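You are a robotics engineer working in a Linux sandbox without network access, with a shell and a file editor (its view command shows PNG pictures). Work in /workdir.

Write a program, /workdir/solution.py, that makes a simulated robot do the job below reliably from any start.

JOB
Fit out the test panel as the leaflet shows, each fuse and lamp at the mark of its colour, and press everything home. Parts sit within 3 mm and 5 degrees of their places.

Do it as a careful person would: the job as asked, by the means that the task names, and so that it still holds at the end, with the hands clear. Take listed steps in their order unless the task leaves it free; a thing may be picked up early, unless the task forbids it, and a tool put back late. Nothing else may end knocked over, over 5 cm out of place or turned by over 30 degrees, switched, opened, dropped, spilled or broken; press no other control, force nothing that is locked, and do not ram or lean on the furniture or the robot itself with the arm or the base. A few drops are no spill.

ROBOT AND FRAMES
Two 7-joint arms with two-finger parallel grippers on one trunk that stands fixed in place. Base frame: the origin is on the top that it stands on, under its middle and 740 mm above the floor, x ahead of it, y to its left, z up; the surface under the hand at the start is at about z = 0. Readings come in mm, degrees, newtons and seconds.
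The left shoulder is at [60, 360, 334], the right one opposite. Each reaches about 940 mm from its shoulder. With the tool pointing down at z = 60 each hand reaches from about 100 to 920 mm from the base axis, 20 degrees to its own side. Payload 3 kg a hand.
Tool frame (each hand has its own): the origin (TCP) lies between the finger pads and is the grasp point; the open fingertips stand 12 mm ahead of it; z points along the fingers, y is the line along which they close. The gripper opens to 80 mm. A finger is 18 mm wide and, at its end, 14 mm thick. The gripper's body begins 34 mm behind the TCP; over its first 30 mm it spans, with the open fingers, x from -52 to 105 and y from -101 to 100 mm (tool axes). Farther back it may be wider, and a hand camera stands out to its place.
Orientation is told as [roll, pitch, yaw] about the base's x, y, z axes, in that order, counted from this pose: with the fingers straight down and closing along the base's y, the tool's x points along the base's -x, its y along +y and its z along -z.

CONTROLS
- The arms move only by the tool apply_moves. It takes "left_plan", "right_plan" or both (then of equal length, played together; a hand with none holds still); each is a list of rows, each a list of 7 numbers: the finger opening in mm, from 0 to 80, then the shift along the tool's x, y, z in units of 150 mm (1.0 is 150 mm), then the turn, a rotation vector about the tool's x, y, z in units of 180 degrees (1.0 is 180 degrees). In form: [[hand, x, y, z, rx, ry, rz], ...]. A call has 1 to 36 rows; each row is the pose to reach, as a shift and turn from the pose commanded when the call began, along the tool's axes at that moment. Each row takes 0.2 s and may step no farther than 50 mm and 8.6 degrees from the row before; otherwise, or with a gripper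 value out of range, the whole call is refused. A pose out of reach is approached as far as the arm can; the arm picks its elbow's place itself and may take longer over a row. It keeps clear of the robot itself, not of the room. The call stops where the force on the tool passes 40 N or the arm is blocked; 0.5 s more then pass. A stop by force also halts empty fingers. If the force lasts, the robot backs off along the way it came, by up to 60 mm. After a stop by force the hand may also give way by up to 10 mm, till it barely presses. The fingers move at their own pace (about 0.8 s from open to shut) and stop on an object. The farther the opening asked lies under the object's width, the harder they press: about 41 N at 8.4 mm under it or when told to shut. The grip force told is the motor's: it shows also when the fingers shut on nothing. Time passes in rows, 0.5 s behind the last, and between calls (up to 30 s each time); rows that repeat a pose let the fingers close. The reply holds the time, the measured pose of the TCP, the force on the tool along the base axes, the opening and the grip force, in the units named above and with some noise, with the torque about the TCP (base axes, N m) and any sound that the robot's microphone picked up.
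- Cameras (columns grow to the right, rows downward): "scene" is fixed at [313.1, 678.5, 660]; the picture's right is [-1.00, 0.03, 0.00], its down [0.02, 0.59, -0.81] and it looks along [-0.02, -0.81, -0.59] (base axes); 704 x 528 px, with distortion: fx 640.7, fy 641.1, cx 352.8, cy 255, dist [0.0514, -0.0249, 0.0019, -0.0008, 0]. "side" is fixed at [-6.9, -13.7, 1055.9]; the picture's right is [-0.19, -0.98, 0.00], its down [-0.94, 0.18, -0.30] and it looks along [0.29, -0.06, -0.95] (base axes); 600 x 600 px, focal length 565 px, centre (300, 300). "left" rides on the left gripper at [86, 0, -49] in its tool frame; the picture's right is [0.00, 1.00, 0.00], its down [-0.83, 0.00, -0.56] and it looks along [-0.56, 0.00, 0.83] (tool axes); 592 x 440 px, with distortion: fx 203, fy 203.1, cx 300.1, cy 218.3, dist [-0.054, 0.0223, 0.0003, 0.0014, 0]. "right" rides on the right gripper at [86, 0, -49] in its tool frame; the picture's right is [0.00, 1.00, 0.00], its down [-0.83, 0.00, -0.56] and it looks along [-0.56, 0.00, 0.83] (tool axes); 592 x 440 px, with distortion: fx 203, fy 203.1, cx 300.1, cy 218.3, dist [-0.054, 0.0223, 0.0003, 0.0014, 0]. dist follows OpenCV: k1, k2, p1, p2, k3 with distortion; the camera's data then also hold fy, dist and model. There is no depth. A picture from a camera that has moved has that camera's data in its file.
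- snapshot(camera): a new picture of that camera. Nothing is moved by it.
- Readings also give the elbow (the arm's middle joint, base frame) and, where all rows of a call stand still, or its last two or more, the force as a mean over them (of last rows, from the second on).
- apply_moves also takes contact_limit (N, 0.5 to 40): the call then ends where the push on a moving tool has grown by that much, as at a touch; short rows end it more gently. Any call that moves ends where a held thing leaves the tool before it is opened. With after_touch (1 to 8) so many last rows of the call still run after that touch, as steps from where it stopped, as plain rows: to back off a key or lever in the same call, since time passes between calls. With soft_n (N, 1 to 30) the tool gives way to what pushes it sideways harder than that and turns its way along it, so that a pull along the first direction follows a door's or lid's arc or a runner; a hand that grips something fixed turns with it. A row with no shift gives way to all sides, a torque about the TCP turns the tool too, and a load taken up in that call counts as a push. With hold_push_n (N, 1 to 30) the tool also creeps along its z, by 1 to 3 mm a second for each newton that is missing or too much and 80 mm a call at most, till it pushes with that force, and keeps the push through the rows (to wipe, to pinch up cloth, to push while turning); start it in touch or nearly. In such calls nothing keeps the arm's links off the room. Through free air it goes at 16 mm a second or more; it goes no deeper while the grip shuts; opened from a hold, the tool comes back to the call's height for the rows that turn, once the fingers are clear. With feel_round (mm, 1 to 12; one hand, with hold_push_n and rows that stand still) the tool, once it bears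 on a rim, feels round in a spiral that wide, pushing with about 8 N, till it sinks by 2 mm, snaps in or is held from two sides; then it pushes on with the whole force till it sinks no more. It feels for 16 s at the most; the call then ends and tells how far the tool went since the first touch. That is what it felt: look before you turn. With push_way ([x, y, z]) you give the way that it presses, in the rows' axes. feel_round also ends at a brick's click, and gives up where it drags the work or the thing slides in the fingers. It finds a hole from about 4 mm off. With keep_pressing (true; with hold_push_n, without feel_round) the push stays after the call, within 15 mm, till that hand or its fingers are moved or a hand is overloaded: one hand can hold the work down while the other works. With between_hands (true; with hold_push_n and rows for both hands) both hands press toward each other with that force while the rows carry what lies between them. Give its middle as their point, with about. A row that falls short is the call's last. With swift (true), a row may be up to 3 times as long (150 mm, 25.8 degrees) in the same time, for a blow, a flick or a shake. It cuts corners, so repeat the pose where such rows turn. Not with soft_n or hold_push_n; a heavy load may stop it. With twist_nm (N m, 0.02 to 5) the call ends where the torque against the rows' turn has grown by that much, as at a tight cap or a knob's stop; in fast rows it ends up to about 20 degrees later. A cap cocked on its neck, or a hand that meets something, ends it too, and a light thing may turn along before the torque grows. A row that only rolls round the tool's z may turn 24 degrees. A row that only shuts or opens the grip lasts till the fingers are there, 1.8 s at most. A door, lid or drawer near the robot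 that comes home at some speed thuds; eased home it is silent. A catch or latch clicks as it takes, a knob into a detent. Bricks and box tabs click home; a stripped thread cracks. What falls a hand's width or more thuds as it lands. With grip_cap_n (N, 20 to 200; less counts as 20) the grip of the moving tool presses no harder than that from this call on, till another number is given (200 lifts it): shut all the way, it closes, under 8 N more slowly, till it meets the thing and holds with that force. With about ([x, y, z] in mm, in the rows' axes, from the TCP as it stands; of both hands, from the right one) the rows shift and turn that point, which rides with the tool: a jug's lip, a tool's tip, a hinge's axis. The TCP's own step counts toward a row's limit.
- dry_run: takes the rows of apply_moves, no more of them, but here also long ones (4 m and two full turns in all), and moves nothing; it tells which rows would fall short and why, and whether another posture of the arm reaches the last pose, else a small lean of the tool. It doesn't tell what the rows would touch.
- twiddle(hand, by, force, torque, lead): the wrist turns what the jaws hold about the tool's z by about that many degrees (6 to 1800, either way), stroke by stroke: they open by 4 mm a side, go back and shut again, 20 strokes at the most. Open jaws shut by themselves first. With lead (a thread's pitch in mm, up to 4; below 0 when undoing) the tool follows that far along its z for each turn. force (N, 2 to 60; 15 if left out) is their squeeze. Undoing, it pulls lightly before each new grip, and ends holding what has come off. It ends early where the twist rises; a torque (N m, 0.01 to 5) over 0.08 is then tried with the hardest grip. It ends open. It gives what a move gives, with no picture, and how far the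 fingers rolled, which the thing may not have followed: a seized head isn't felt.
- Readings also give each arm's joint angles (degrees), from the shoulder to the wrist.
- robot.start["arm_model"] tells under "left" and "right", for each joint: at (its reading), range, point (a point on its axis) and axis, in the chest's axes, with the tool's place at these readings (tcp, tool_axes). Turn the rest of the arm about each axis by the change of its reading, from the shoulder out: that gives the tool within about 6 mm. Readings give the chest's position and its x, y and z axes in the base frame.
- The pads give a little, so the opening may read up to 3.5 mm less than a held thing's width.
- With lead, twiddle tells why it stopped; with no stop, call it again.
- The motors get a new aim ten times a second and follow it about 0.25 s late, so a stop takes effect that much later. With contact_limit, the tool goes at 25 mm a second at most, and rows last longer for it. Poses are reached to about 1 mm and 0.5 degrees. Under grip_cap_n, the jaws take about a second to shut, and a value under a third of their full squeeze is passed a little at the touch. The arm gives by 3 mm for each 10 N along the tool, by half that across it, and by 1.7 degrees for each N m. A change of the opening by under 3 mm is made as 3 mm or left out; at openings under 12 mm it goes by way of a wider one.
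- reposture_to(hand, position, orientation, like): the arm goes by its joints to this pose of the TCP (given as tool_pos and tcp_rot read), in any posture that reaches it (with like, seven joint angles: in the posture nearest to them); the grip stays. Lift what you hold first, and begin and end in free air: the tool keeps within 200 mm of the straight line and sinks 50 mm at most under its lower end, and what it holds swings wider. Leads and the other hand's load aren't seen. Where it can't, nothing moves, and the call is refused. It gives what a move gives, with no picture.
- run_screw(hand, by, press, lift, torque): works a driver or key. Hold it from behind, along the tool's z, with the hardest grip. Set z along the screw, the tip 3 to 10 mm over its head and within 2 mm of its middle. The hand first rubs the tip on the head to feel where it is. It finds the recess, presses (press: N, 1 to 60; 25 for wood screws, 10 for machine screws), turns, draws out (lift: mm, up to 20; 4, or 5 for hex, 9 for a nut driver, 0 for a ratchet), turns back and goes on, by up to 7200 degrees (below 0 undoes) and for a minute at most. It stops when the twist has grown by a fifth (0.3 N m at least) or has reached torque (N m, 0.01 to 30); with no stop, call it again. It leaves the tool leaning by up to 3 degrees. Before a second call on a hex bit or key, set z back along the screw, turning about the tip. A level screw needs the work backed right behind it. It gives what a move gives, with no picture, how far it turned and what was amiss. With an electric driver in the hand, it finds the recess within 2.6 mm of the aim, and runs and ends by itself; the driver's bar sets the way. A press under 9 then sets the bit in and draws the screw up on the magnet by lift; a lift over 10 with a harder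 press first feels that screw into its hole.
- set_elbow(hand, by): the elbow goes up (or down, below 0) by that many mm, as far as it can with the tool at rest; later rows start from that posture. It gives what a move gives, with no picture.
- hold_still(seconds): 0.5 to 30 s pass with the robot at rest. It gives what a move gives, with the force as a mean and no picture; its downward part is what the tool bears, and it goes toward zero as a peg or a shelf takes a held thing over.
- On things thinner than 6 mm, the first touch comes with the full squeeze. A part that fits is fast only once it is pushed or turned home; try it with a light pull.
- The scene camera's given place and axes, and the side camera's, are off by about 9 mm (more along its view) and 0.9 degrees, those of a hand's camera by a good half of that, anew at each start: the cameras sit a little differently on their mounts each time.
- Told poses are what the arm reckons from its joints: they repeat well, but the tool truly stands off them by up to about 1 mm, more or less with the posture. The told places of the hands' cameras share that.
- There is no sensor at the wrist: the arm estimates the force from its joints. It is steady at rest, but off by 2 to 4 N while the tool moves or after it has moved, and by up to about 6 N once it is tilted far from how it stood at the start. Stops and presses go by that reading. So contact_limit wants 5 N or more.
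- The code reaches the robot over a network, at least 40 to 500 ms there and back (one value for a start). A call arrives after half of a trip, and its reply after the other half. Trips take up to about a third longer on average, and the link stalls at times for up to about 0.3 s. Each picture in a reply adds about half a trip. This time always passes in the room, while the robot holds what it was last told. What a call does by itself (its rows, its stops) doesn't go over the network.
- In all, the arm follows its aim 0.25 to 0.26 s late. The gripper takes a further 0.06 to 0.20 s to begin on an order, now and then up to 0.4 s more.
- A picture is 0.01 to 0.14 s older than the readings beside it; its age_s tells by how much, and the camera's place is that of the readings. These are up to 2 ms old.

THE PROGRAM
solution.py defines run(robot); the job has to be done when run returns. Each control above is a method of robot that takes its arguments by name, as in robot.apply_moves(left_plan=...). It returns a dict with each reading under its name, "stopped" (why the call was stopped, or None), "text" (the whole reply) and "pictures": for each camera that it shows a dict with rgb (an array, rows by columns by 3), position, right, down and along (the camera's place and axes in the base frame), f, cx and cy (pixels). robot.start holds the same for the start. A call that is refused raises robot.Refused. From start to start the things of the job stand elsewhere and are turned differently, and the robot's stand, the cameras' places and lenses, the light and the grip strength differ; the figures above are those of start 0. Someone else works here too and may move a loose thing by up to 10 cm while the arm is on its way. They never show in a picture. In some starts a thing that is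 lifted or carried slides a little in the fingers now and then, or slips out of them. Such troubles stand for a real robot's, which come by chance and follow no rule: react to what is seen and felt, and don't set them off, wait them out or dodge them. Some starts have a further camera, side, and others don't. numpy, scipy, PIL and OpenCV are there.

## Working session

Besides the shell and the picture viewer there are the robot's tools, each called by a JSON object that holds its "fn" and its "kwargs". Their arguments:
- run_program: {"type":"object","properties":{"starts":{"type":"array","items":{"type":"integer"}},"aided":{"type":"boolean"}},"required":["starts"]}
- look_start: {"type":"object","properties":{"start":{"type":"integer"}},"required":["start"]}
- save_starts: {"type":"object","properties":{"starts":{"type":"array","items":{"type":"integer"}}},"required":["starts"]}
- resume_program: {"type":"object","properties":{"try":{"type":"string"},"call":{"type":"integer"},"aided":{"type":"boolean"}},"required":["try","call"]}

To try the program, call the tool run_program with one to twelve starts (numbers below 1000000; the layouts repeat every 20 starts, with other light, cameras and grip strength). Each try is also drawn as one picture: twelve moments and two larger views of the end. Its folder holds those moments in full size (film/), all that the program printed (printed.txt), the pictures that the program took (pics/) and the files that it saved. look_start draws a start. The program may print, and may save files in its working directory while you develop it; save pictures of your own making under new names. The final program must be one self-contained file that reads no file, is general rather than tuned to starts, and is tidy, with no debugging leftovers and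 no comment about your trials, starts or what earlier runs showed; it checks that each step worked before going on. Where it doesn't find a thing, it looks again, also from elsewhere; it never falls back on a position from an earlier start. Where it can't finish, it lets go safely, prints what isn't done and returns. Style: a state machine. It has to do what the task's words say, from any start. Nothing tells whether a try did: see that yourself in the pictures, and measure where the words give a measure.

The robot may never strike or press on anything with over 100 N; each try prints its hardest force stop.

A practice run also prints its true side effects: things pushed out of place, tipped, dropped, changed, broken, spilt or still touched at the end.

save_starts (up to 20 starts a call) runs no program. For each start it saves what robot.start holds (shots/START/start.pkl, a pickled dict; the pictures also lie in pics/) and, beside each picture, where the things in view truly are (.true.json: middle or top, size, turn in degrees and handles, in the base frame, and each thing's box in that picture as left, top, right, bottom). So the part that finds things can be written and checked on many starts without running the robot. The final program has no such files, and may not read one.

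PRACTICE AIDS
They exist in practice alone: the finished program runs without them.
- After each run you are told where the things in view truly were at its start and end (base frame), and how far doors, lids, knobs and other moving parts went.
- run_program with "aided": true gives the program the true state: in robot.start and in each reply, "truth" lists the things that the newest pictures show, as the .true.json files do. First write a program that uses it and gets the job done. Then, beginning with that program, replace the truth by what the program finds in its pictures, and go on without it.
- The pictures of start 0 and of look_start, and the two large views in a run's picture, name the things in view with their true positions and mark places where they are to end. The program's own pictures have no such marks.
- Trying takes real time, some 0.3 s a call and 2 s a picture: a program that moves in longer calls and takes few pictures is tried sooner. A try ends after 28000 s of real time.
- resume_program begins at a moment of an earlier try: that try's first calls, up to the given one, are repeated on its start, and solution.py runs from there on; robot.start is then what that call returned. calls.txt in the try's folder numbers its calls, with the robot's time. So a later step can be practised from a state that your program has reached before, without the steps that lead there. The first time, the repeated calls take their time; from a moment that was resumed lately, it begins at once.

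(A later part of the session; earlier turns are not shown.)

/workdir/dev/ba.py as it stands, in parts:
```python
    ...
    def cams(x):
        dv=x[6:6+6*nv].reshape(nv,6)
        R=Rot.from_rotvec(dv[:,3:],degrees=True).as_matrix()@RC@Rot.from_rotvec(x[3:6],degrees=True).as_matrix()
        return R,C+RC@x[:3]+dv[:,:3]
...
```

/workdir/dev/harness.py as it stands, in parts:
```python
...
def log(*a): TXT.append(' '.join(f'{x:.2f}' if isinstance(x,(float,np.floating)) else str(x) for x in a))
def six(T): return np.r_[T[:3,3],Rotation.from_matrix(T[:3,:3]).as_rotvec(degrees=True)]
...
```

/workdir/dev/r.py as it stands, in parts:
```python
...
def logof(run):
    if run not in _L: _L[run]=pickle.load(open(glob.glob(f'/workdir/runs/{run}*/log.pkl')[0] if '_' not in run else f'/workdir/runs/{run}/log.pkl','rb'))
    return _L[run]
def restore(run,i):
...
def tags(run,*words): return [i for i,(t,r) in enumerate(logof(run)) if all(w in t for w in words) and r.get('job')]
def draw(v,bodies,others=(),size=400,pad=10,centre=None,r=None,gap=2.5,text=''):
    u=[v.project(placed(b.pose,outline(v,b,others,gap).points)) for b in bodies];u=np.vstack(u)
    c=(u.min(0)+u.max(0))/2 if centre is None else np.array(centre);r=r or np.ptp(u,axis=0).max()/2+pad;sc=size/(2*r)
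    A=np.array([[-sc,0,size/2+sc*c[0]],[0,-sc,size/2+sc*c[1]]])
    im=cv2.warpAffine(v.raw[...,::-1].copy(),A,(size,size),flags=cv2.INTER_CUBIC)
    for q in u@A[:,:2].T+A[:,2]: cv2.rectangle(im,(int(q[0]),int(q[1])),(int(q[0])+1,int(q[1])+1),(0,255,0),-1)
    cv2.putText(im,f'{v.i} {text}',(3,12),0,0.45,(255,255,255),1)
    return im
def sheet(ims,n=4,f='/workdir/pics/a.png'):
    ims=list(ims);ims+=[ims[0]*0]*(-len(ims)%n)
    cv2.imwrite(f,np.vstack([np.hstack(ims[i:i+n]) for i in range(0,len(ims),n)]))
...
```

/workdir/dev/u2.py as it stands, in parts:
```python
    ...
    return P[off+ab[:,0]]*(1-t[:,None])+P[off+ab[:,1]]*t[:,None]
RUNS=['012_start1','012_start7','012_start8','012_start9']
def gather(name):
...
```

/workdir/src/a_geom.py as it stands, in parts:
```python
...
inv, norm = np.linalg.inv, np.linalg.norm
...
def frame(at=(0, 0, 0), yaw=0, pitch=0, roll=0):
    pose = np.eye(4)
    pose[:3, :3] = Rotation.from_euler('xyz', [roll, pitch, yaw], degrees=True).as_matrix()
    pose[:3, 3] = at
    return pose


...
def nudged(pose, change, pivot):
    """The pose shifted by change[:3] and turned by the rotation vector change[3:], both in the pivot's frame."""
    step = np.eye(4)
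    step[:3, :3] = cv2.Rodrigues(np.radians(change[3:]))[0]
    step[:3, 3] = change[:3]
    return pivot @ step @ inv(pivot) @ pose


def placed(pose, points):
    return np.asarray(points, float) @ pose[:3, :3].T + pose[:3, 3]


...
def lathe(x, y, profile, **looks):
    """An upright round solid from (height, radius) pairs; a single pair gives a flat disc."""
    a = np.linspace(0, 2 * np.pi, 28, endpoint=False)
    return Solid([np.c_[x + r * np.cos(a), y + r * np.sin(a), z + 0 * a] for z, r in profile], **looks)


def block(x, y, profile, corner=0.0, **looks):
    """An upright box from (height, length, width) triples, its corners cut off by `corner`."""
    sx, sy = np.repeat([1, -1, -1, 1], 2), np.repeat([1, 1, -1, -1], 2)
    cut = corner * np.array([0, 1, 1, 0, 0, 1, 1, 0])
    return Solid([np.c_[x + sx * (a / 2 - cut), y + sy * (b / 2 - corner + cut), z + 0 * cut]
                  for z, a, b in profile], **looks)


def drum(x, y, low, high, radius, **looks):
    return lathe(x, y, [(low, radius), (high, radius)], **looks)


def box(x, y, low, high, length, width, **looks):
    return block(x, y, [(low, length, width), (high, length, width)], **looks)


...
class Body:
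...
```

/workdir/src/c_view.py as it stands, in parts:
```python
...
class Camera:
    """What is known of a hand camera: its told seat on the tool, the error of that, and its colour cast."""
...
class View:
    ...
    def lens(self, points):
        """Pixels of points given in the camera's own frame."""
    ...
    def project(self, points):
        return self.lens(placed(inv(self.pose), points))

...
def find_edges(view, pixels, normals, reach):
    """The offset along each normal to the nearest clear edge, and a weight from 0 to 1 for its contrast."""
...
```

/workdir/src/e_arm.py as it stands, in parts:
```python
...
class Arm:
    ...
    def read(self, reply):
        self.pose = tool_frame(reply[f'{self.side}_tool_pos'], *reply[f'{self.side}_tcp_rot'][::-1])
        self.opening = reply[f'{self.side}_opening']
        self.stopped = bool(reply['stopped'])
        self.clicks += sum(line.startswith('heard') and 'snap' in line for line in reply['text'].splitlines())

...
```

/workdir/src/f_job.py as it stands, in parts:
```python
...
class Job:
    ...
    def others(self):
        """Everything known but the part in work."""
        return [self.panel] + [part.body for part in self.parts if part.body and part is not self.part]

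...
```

View /workdir/pics/a.png

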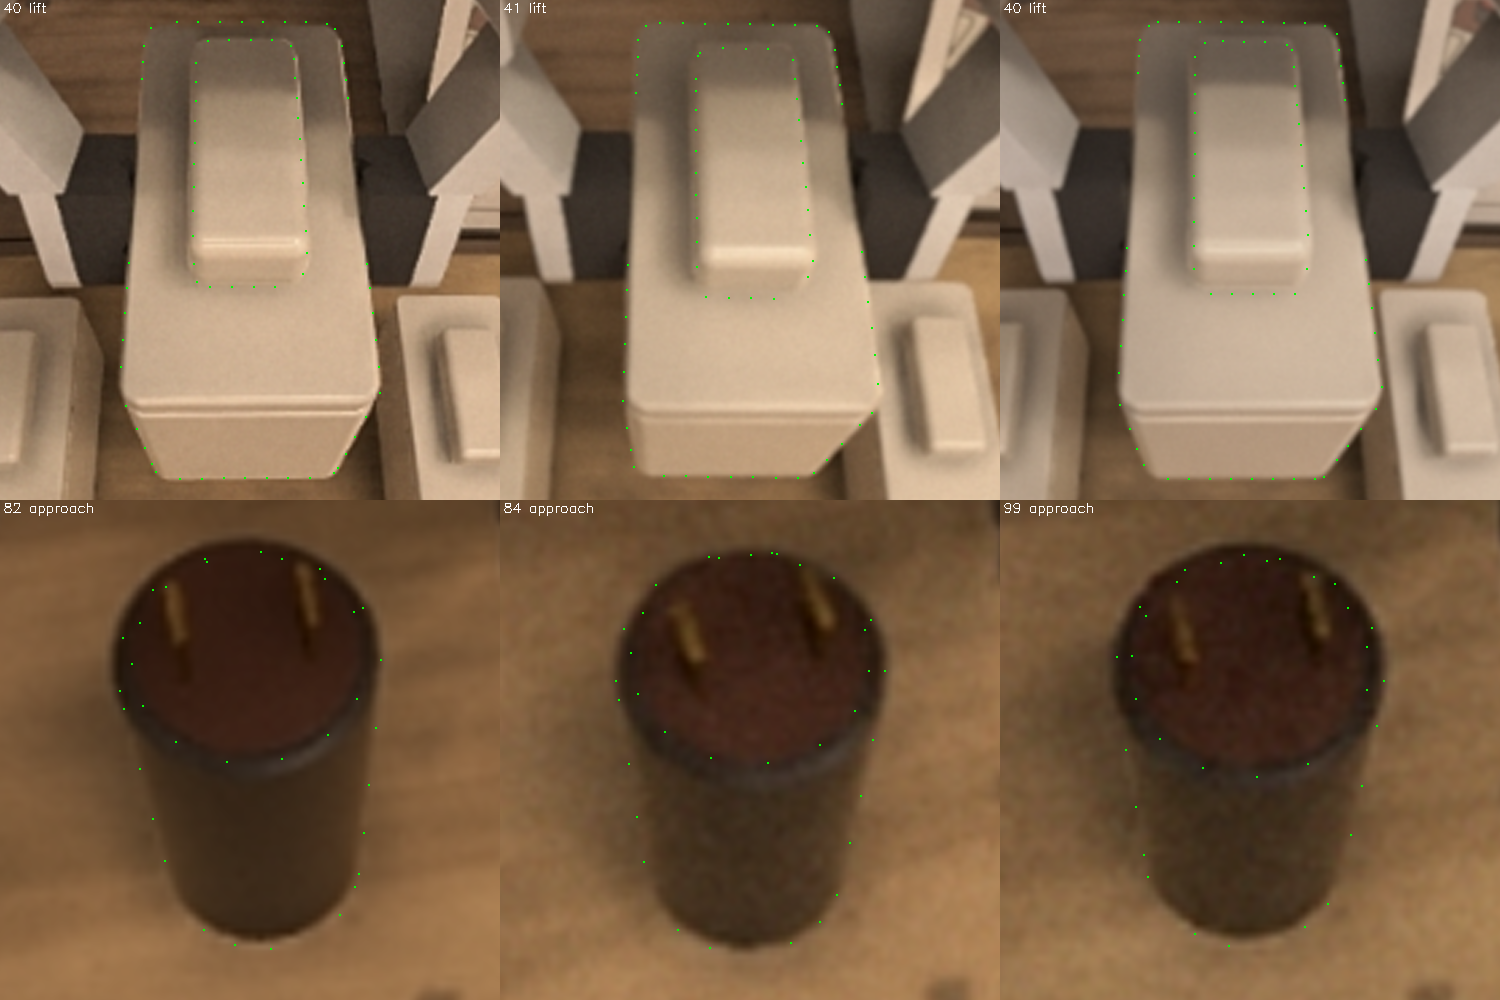

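```bash
cd /workdir && cat > dev/lg.sh <<'EOF'
#!/bin/bash
# lg.sh run 'pattern' nth count
f=$(ls -d /workdir/runs/$1*)/log.txt
n=$(grep -n -E "$2" $f | sed -n "${3:-1}p" | cut -d: -f1)
tail -n +$n $f | grep -v -E "cpu|dry" | sed -E "s/ J \[[^]]*\]//; s/stopped in row ([0-9]+) \([a-z]+ hand\): the force on the tool changed.*/TOUCH\1/; s/\{'contact_limit': ([0-9]+)\}/c\1/; s/'hold_push_n': /push/; s/'soft_n': /s/; s/ +/ /g; s/ call [0-9]+//; s/\[ /[/g; s/\.00//" | awk '/^ pic/{p=$2; next} /^ (held|follow|panel)/{print p":"$0; next} {print}' | cut -c1-${5:-150} | head -${4:-40}
EOF
chmod +x dev/lg.sh; dev/lg.sh 012_start9 "## fuse cover grasp" 2 32; echo ......; dev/lg.sh 012_start9 "## small capacitor grasp" 1 32; echo .....; dev/lg.sh 012_start1 "## relay grasp" 2 36 260
```

```text
## fuse cover grasp t 216.50
 mv 145 l 2 [400.6 223.8 101.8] [0. 15.1 -0.1] F [-2.2 1. 0.6] w 48 
 mv 146 l 13 c10 [400.6 224.5 42.7] [0. 15.1 -0.1] F [-0.8 0.9 0.7] w 48 
51: follow 0.15 [400.6 224.5 10.6 0. -0. 0. ] sup 0.49 level True
 mv 148 l 3 [400.6 224.5 42.7] [0. 15.1 -0.1] F [-1.1 0.9 0.8] w 34.10 
 off_seat [323. -24.3 0.2] sup 0.49
## fuse cover lift t 223.50
 mv 149 l 5 c15 [400.6 224.7 60.7] [0. 15.1 -0.1] F [-0.4 1.8 -0.3] w 34.10 
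 mv 150 l 4 [399.8 224.3 127.5] [0. 15.1 -0.1] F [-0.5 2.4 -0.5] w 34.10 
52: held 0.36 [-0.6 -0.1 -32.6 0.1 0.2 -0.1] None
## fuse cover carry t 226.70
 mv 152 l 10 [241.1 -56. 126.4] [0. 14.6 0.1] F [-1.5 2.1 -0.6] w 34.10 
## fuse cover align t 229.90
53: held 0 [-0.4 0.1 -32.6 0.2 0.1 -0. ] None
53: panel [279.7 -119.5 34.8 -0. -0. -0.1] sup 0.67 seat [239.8 -55.4 34.8]
 mv 154 l 6 c8 [240.5 -55.4 102.6] [0.1 14.5 0.1] F [-1.2 1.4 -0.6] w 34.10 
54: held -0.09 [-0.5 -0.1 -32.5 0.2 0.3 -0.4] None
54: panel [281.3 -119.6 34.8 -0. -0. -0.2] sup 0.70 seat [241.5 -55.5 34.8]
 mv 156 l 2 c8 [241.6 -54.9 99.6] [-0.2 14.1 0. ] F [-0.8 1.4 -0.7] w 34.10 
 mv 157 l 2 c8 [241.6 -54.9 99.6] [-0.2 14.1 0. ] F [-0.9 1.5 -0.8] w 34.10 
 mv 158 l 2 c8 [242.4 -55.1 99.2] [-0.2 14.1 0.5] F [-1. 1.2 -0.3] w 34.10 
## fuse cover press t 236.30
 mv 159 l 15 c6 [241.9 -56.1 77.3] [-0.2 14.1 0.5] F [-1.5 0.7 0.8] w 34.10 TOUCH11
 mv 160 l 14 {push24, s3} [245.6 -55.8 70.8] [-0.3 15.9 0.3] F [-1.7 2.1 23.4] w 34.10 
55: held 1.91 [-2.5 -0.1 -34.4 -0.1 3.1 -0.3] None
 off_seat [3. 1.7 3.1] sup 0.18
 mv 162 l 14 {push27, s3} [245.6 -55.8 70.8] [-0.3 15.9 0.3] F [-2.3 2.4 26.6] w 34.10 
56: held -1.11 [-3.6 -0. -33.3 -0.1 4.4 -0.2] None
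 off_seat [2.4 2.8 4.4] sup 0.14
 mv 164 l 2 [245.7 -55.8 70.8] [-0.3 15.9 0.3] F [-0.2 0.2 17.7] w 34.10 
 mv 165 l 3 {push24, 'feel_round': 3} [246. -55.7 70.7] [-0.2 16.6 -0.4] F [-1.5 1.9 2.4] w 34.10 the left tool went since the first touch: [0.4, 0.1,
 mv 166 l 14 {push30, s3} [246.1 -55.8 70.5] [-0.4 16.4 -0.4] F [-1.3 -1. 22.9] w 34.10 
......
## small capacitor grasp t 469.30
 mv 305 r 2 [325. -434.8 97.8] [-0.2 19.9 -11.7] F [0.4 -0.3 0.3] w 40 
 mv 306 r 11 c10 [324.1 -433.8 48. ] [0.5 20.3 -11. ] F [0.9 -0.7 0.1] w 40 
100: follow None [324.3 -434.4 10.6 0. 0. 3.5] sup 0.40 level True
 mv 308 r 3 [324.1 -433.8 48. ] [0.5 20.3 -11. ] F [1. -0.7 0.1] w 25.30 
 off_seat [193.4 -24.1 0. ] sup 0.40
## small capacitor lift t 476.30
 mv 309 r 5 c15 [323.9 -433.7 65.7] [0.5 20.3 -11. ] F [-0.6 -0.2 -1.1] w 25.30 
 mv 310 r 4 [323.6 -433.5 144.5] [0.4 20.3 -11. ] F [0.4 -0.6 -0.3] w 25.30 
101: held -2.08 [0.8 0.3 -35.3 -0.4 -1.8 14.5] None
## small capacitor carry t 479.60
 mv 312 r 6 [337.4 -242.2 142.5] [0.8 22. -14.5] F [0.1 -1.4 1.4] w 25.30 
## small capacitor align t 482
102: held -0.34 [-0.2 0.5 -34.9 -0. -0.5 14.4] None
102: panel [279.2 -118.2 34.8 -0. 0. -0.2] sup 0.83 seat [336.7 -240.4 34.8]
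 mv 314 r 12 c8 [337.4 -241.4 91.2] [0.2 22.1 -14.7] F [-1.6 -1. 0.1] w 25.30 
103: held -0.12 [-0.5 0.2 -34.8 -0.4 -0.2 14.6] None
103: panel [278.8 -118.2 34.9 -0. 0. -0.1] sup 0.78 seat [336.5 -240.3 34.9]
 mv 316 r 2 c8 [337. -240.4 88.6] [0.9 22.5 -14.4] F [-0.4 -1.2 0.1] w 25.30 
 mv 317 r 2 c8 [336.7 -240.6 89.1] [0.5 22.2 -15. ] F [-0.4 -1.6 -0.5] w 25.30 
 mv 318 r 2 c8 [337.6 -241.2 88.6] [0.5 22.3 -14.5] F [0.2 -1.4 -0.8] w 25.30 
## small capacitor press t 489.50
 mv 319 r 9 c6 [337. -240.9 72.5] [0.5 22.3 -14.5] F [-0.2 -0.1 1.5] w 25.30 TOUCH9
 mv 320 r 14 {push20, s3} [336.8 -240.8 72. ] [0.6 21.5 -14.4] F [-3.3 -0.2 20.1] w 25.30 
104: held -0.03 [0.2 0.4 -34.8 -0.2 -1.2 14.5] None
 off_seat [0.2 2.2 1.2] sup 0.20
 mv 322 r 14 {push23, s3} [336.8 -240.6 71.6] [0.5 21.3 -14.5] F [-2.2 -1.4 22.6] w 25.30 
105: held 0.09 [0.5 0.3 -34.9 -0.3 -1.6 14.4] None
 off_seat [0.6 2.1 1.6] sup 0.19
 mv 324 r 14 {push26, s3} [336.9 -240.6 71.5] [0.5 21.3 -14.5] F [-3.4 -1.8 26.3] w 25.30 
106: held 0 [0.7 0.3 -34.9 -0.3 -1.7 14.5] None
 off_seat [0.6 2.1 1.8] sup 0.21
.....
## relay grasp t 586
 mv 379 r 2 [236.9 -355. 118.2] [-0.2 29.9 0. ] F [1.3 -0.2 0.9] w 41 
 mv 380 r 16 c10 [237. -355.3 46.4] [0.2 29.7 -0.4] F [0.6 2. 1.4] w 41 
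118: follow 0.31 [236.5 -355.1 10.5 0. -0. 0.2] sup 0.77 level True
 mv 382 r 3 [236.8 -355.3 46.3] [0.2 29.7 -0.4] F [0.6 2. 1.4] w 27 
 off_seat [115.4 -25.9 1.1] sup 0.77
## relay lift t 594
 mv 383 r 5 c15 [237.1 -354.8 64.6] [0.2 29.8 -0.3] F [-0.5 1.7 -0.7] w 27 
 mv 384 r 3 [236.4 -354. 120.2] [0.3 29.8 -0.4] F [-0.8 1. -1. ] w 27 
119: held -1.05 [-1.1 0.3 -35. 0.1 -0.1 0.3] None
## relay carry t 597.20
 mv 386 r 4 [221.2 -241.7 107.3] [0.2 29.8 -0.9] F [-0.7 0.1 -0.1] w 27 
## relay align t 599.30
120: held -0.73 [-1.2 0.3 -34.3 -0. -0.3 0.3] None
120: panel [284. -119.1 34.5 -0. -0. -0.4] sup 0.68 seat [221.2 -240.7 36.5]
 mv 388 r 5 c8 [222.5 -241.2 87.3] [0.2 29.9 -1. ] F [-0.4 1. 2. ] w 27 
121: held -0.23 [-1.2 0.3 -34. -0.1 -0.4 0.2] None
121: panel [283.9 -119.1 34.5 -0. -0. -0.2] sup 0.68 seat [221.4 -240.8 36.5]
 mv 390 r 2 c8 [223.6 -241.8 85. ] [0.4 30.3 -0.3] F [0.4 2.8 -0.4] w 27 
 mv 391 r 2 c8 [222.6 -241.4 85.1] [0.4 30.3 -0.3] F [0.3 2.8 0. ] w 27 
 mv 392 r 2 c8 [223.3 -240.5 83.8] [0.4 30.3 -0.3] F [0.8 3.2 0. ] w 27 
## relay press t 605.80
 mv 393 r 7 c6 [223.1 -240.3 81.5] [0.4 30.3 -0.3] F [0.4 3.4 1.8] w 27 TOUCH3
 mv 394 r 14 {push25, s3} [223.1 -240.3 81.4] [0.3 30.1 -0.7] F [-2.6 1.5 23.6] w 27 
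122: held -0.10 [-1.2 0.3 -33.9 -0. -0.3 0.2] None
 off_seat [1.1 11.7 0.3] sup 0.34
 mv 396 r 2 [223.1 -240.3 81.4] [0.3 30. -0.6] F [0. 1.9 14.4] w 27 
 mv 397 r 3 {push25, 'feel_round': 3} [221. -240.8 71.8] [-0.1 32.6 -0.6] F [-1.6 -0.8 2.9] w 27 the right tool went since the first touch: [-2.0, -0.5, -9.8] | heard: snap | stopped in row 3 (right hand): it sank and bears again, or is held from two sides;
 mv 398 r 14 {push28, s3} [220.9 -240.9 71.6] [0. 32.4 -0.5] F [-2.1 -1.6 24. ] w 27 
123: held 0.03 [-2.4 0.1 -33.9 -0.3 1.8 0.3] None
 off_seat [0.9 1.6 1.8] sup 0.36
## relay finish t 621.30
 mv 400 r 16 c8 [220.9 -241.1 70.9] [-0.1 32.3 -0.5] F [-1.5 -0.4 -1.5] w 27 stops so far: 1, the hardest at 48 N | stopped in row 2 (right hand): the force on the tool passed its limit at 48 N (the readings are from after the stop); the
 mv 401 r 3 [220.9 -241.1 70.9] [-0.1 32.3 -0.5] F [-1.3 0.8 0.3] w 35 stops so far: 1, the hardest at 48 N
 mv 402 r 4 [220.8 -241. 106.1] [-0.1 32.2 -0.5] F [0. 1.4 -2.4] w 35 stops so far: 1, the hardest at 48 N
 mv 403 r 6 [221. -241.3 240.1] [-0.1 32.2 -0.4] F [0.4 0. -0.3] w 35 stops so far: 1, the hardest at 48 N
```

```bash
cd /workdir && cat > dev/u3.py <<'EOF'
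exec(open('dev/r.py').read())
ims=[]
for run,i,at in [('012_start9',54,(279.4,-119.4,34.8)),('012_start1',121,(281.3,-119.6,34.6))]:
    j,v=restore(run,i)
    b=Body(j.panel.solids,frame(at))
    ims.append(draw(v,[b],j.others()[1:]+[Body(j.part.kind.solids,v.tool@j.held)],size=1400,centre=(300,240),r=175,gap=4)[300:1150])
sheet(ims,1)
EOF
python dev/u3.py
```

```text
(no output)
```

View /workdir/pics/a.png

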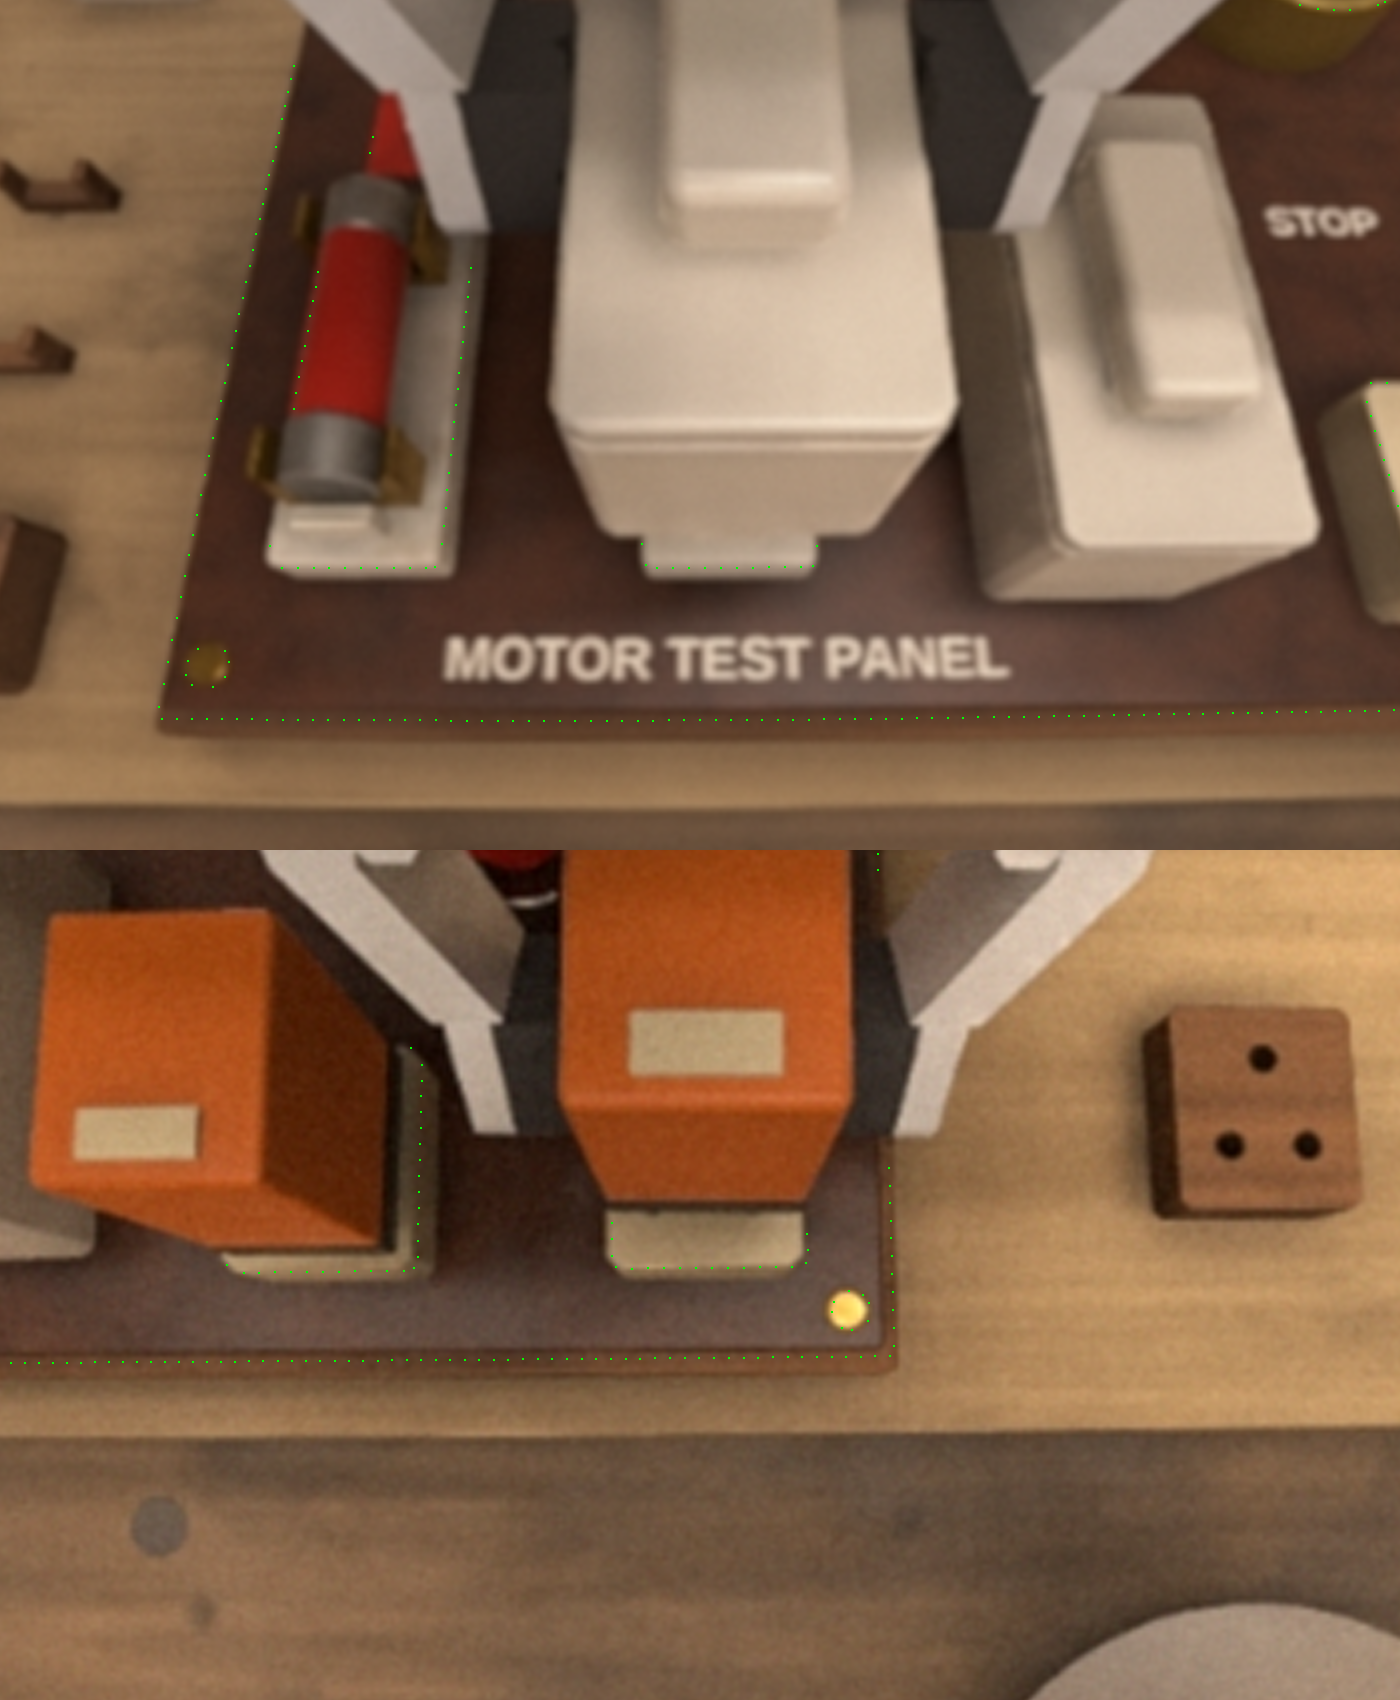

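```bash
cd /workdir && cat > dev/u4.py <<'EOF'
__name__='x'
exec(open('dev/u2.py').read())
P0=dict(bl=190,bw=310,bz=-4,bb=-24,sx=87,sy=147,sz=.8,sr=3.5,mx=20,ms=24.3,fx=-40,fl=66,fw=27,fh=9.2,fb=0,lx=58,lh=13.9,lr=7.7,cx=58,ch=15.4,o1=21.5,i1=18.1,o2=17,i2=13.5,rx=-62,rl=38,rw=32,rh=12,rb=0,hr=2.25,h1=10,h2=-8,h3=8,kx=-2,ky=-90,kh=5.8,kr=11.8,c0=122,c1=64,c2=6,r0=-58,r1=-122)
def make(marks,d):
    g=types.SimpleNamespace(**d); C=(g.c0,g.c1,g.c2)
    s=[box(0,0,g.bb,g.bz,g.bl,g.bw,corner=1.5),box(0,0,-4,0,184,304,traced=False)]
    s+=[lathe(x*g.sx,y*g.sy,[(g.sz,g.sr)]) for x,y in product((-1,1),(-1,1))]
    for y in C:
        s+=[block(g.mx,y,[(0.4,g.ms,g.ms)]),box(g.fx,y,g.fb,g.fh,g.fl,g.fw,corner=1.5),lathe(g.lx,y,[(g.lh,g.lr)]),drum(58,y,0,13.6,13.3,traced=False)]
        s+=[box(-40+x,y,9,25,17,21,traced=False) for x in(-22,22)]
    for y,o,i in zip((g.r0,g.r1),(g.o1,g.o2),(g.i1,g.i2)):
        s+=[lathe(g.cx,y,[(g.ch,o)]),lathe(g.cx,y,[(g.ch,i)]),drum(58,y,0,15,o,traced=False),box(g.rx,y,g.rb,g.rh,g.rl,g.rw,corner=1.5)]
        s+=[lathe(g.rx+x,y+q,[(g.rh,g.hr)]) for x,q in((g.h1,0),(g.h2,g.h3),(g.h2,-g.h3))]
    return s+[lathe(g.kx,g.ky,[(g.kh,g.kr)]),drum(-2,-90,0,20,4.5,traced=False)]
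D=[];cams={}
for run in RUNS:
    L=logof(run)
    for i in tags(run):
        st=L[i][0].split()[-1]
        if st not in('survey','align','verify') or (run=='012_start7' and i>70): continue
        if st=='align' and L[i+1][0].endswith('align'): continue
        j,v=restore(run,i); last=restore(run,tags(run)[-1])[1]; s=logof(run)[tags(run)[-1]][1]['job']['cams'][j.arm.side]
        v.camera=cams.setdefault((run,j.arm.side),Camera(*s))
        oth=[p.body for p in j.parts if p.body and p is not j.part]+([Body(j.part.kind.solids,v.tool@j.held)] if j.held is not None else [j.part.body] if j.part else [])
        late=st!='survey' and i>50
        at=(280,-120) if not late else {'012_start1':(280.7,-119.8),'012_start9':(279.3,-119.3)}.get(run,(280,-120))
        D.append((v,oth,(run,j.arm.side),at,st=='survey'))
K=list(P0); p=np.array([P0[k] for k in K]+[34.8]); p00=p.copy(); n=len(p); sig=np.full(n,1.5)
CK=list(cams); X=np.zeros((len(D),6)); sx=np.array([.5,.5,.4,.05,.05,.1]); sc=np.array([3,3,3,.5,.5,.5])
for it,reach in enumerate((3,3,2,2,1.5,1.5)):
    mk=lambda p:make(None,dict(zip(K,p))); S=mk(p); Sd=[mk(p+0.05*np.eye(n)[k]) for k in range(n-1)]
    PP=[np.vstack([s.points for s in q]) for q in [S]+Sd]; offs=np.cumsum([0]+[len(s.points) for s in S])
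    m=n+6*len(CK); H=np.diag(np.r_[1/sig**2,np.tile(1/sc**2,len(CK))]); g=np.r_[(p00-p)/sig**2,np.zeros(m-n)]; back=[]; sup=[]; per={}
    for d,x in zip(D,X):
        v=d[0]; base=frame((*d[3],p[-1])); T=lambda x:nudged(base,x,base)
        o,ab,t,N=outline2(v,Body(S,T(x)),d[1],gap=3)
        PT=[Q[offs[o]+ab[:,0]]*(1-t[:,None])+Q[offs[o]+ab[:,1]]*t[:,None] for Q in PP]
        f=lambda P,x,e=np.zeros(6):(v.lens(placed(inv(v.told@nudged(v.camera.error,e,v.camera.error))@T(x),P))*N).sum(1)
        u=v.project(placed(T(x),PT[0])); off,w=find_edges(v,u,N,reach); f0=f(PT[0],x); good=np.minimum(2*w,1)*(abs(off)<0.7); sup.append(good.mean())
        for q in set(o): per.setdefault(q,[]).extend(good[o==q])
        B=np.array([(f(PT[0],x+0.02*e)-f0)/0.02 for e in np.eye(6)]).T
        A=np.zeros((len(N),m)); A[:,:n-1]=np.array([(f(Q,x)-f0)/0.05 for Q in PT[1:]]).T; A[:,n-1]=B[:,2]
        c=n+6*CK.index(d[2]); A[:,c:c+6]=np.array([(f(PT[0],x,0.02*e)-f0)/0.02 for e in np.eye(6)]).T
        W=w/(1+(off/(reach/3))**2)/0.3**2*50/(len(N)+50)
        C=inv(B.T@(B*W[:,None])+np.diag(1/sx**2)); AB=A.T@(B*W[:,None]); gb=B.T@(W*off)-x/sx**2
        H+=A.T@(A*W[:,None])-AB@C@AB.T; g+=A.T@(W*off)-AB@C@gb; back.append((C,AB,gb))
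    dp=np.linalg.solve(H,g); p+=dp[:n]
    for k,c in enumerate(CK): cams[c].error=nudged(cams[c].error,dp[n+6*k:n+6*k+6],cams[c].error)
    for k,bk in enumerate(back): X[k]+=bk[0]@(bk[2]-bk[1].T@dp)
    print(it,len(D),np.mean(sup).round(3),np.min(sup).round(2))
print({k:round(float(x),1) for k,x in zip(K+['Z'],p)}); print(X.std(0)); print({int(k):round(float(np.mean(x)),2) for k,x in per.items()})
for c in CK: print(c,six(inv(Camera(*logof(c[0])[tags(c[0])[-1]][1]['job']['cams'][c[1]]).error)@cams[c].error))
EOF
time python dev/u4.py
```

```text
0 142 0.411 0.1
1 142 0.662 0.22
2 142 0.763 0.32
3 142 0.785 0.33
4 142 0.811 0.36
5 142 0.818 0.4
{'bl': 189.1, 'bw': 309.0, 'bz': -1.2, 'bb': -29.6, 'sx': 87.1, 'sy': 147.2, 'sz': 0.5, 'sr': 3.4, 'mx': 20.0, 'ms': 24.3, 'fx': -40.1, 'fl': 65.8, 'fw': 26.8, 'fh': 9.3, 'fb': 1.0, 'lx': 57.9, 'lh': 13.4, 'lr': 7.7, 'cx': 58.0, 'ch': 15.2, 'o1': 21.6, 'i1': 17.9, 'o2': 17.1, 'i2': 13.3, 'rx': -62.0, 'rl': 37.9, 'rw': 31.9, 'rh': 11.8, 'rb': 0.2, 'hr': 2.2, 'h1': 10.0, 'h2': -8.0, 'h3': 8.0, 'kx': -2.0, 'ky': -90.1, 'kh': 5.2, 'kr': 12.0, 'c0': 122.1, 'c1': 64.1, 'c2': 6.1, 'r0': -58.0, 'r1': -122.0, 'Z': 35.2}
[0.45 0.32 0.2  0.02 0.02 0.09]
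{0: 0.75, 2: 0.77, 3: 0.74, 4: 0.84, 5: 0.76, 6: 0.99, 7: 0.95, 8: 0.86, 12: 1.0, 13: 0.91, 14: 0.71, 18: 1.0, 19: 0.94, 20: 0.62, 24: 0.91, 25: 0.74, 27: 0.84, 28: 0.99, 29: 0.98, 30: 0.99, 31: 0.88, 32: 0.8, 34: 0.91, 35: 0.99, 36: 0.99, 37: 0.99, 38: 0.92}
('012_start1', 'right') [-0.33 -0.34 -0.63  0.07  0.04 -0.06]
('012_start1', 'left') [ 0.05  0.66  0.2   0.04 -0.22  0.34]
('012_start7', 'right') [ 0.49 -0.17 -1.13  0.03 -0.4   0.77]
('012_start7', 'left') [ 0.79  0.57 -0.31  0.07 -0.01  0.03]
('012_start8', 'right') [ 0.19 -0.08  0.2  -0.04  0.01 -0.03]
('012_start8', 'left') [ 0.32 -0.09 -0.4   0.09  0.06 -0.15]
('012_start9', 'right') [-0.65  0.31  0.51 -0.04 -0.03  0.02]
('012_start9', 'left') [ 0.25  0.03 -0.2   0.03 -0.01 -0.07]
real	0m17.236s
user	0m29.698s
sys	0m0.767s
```

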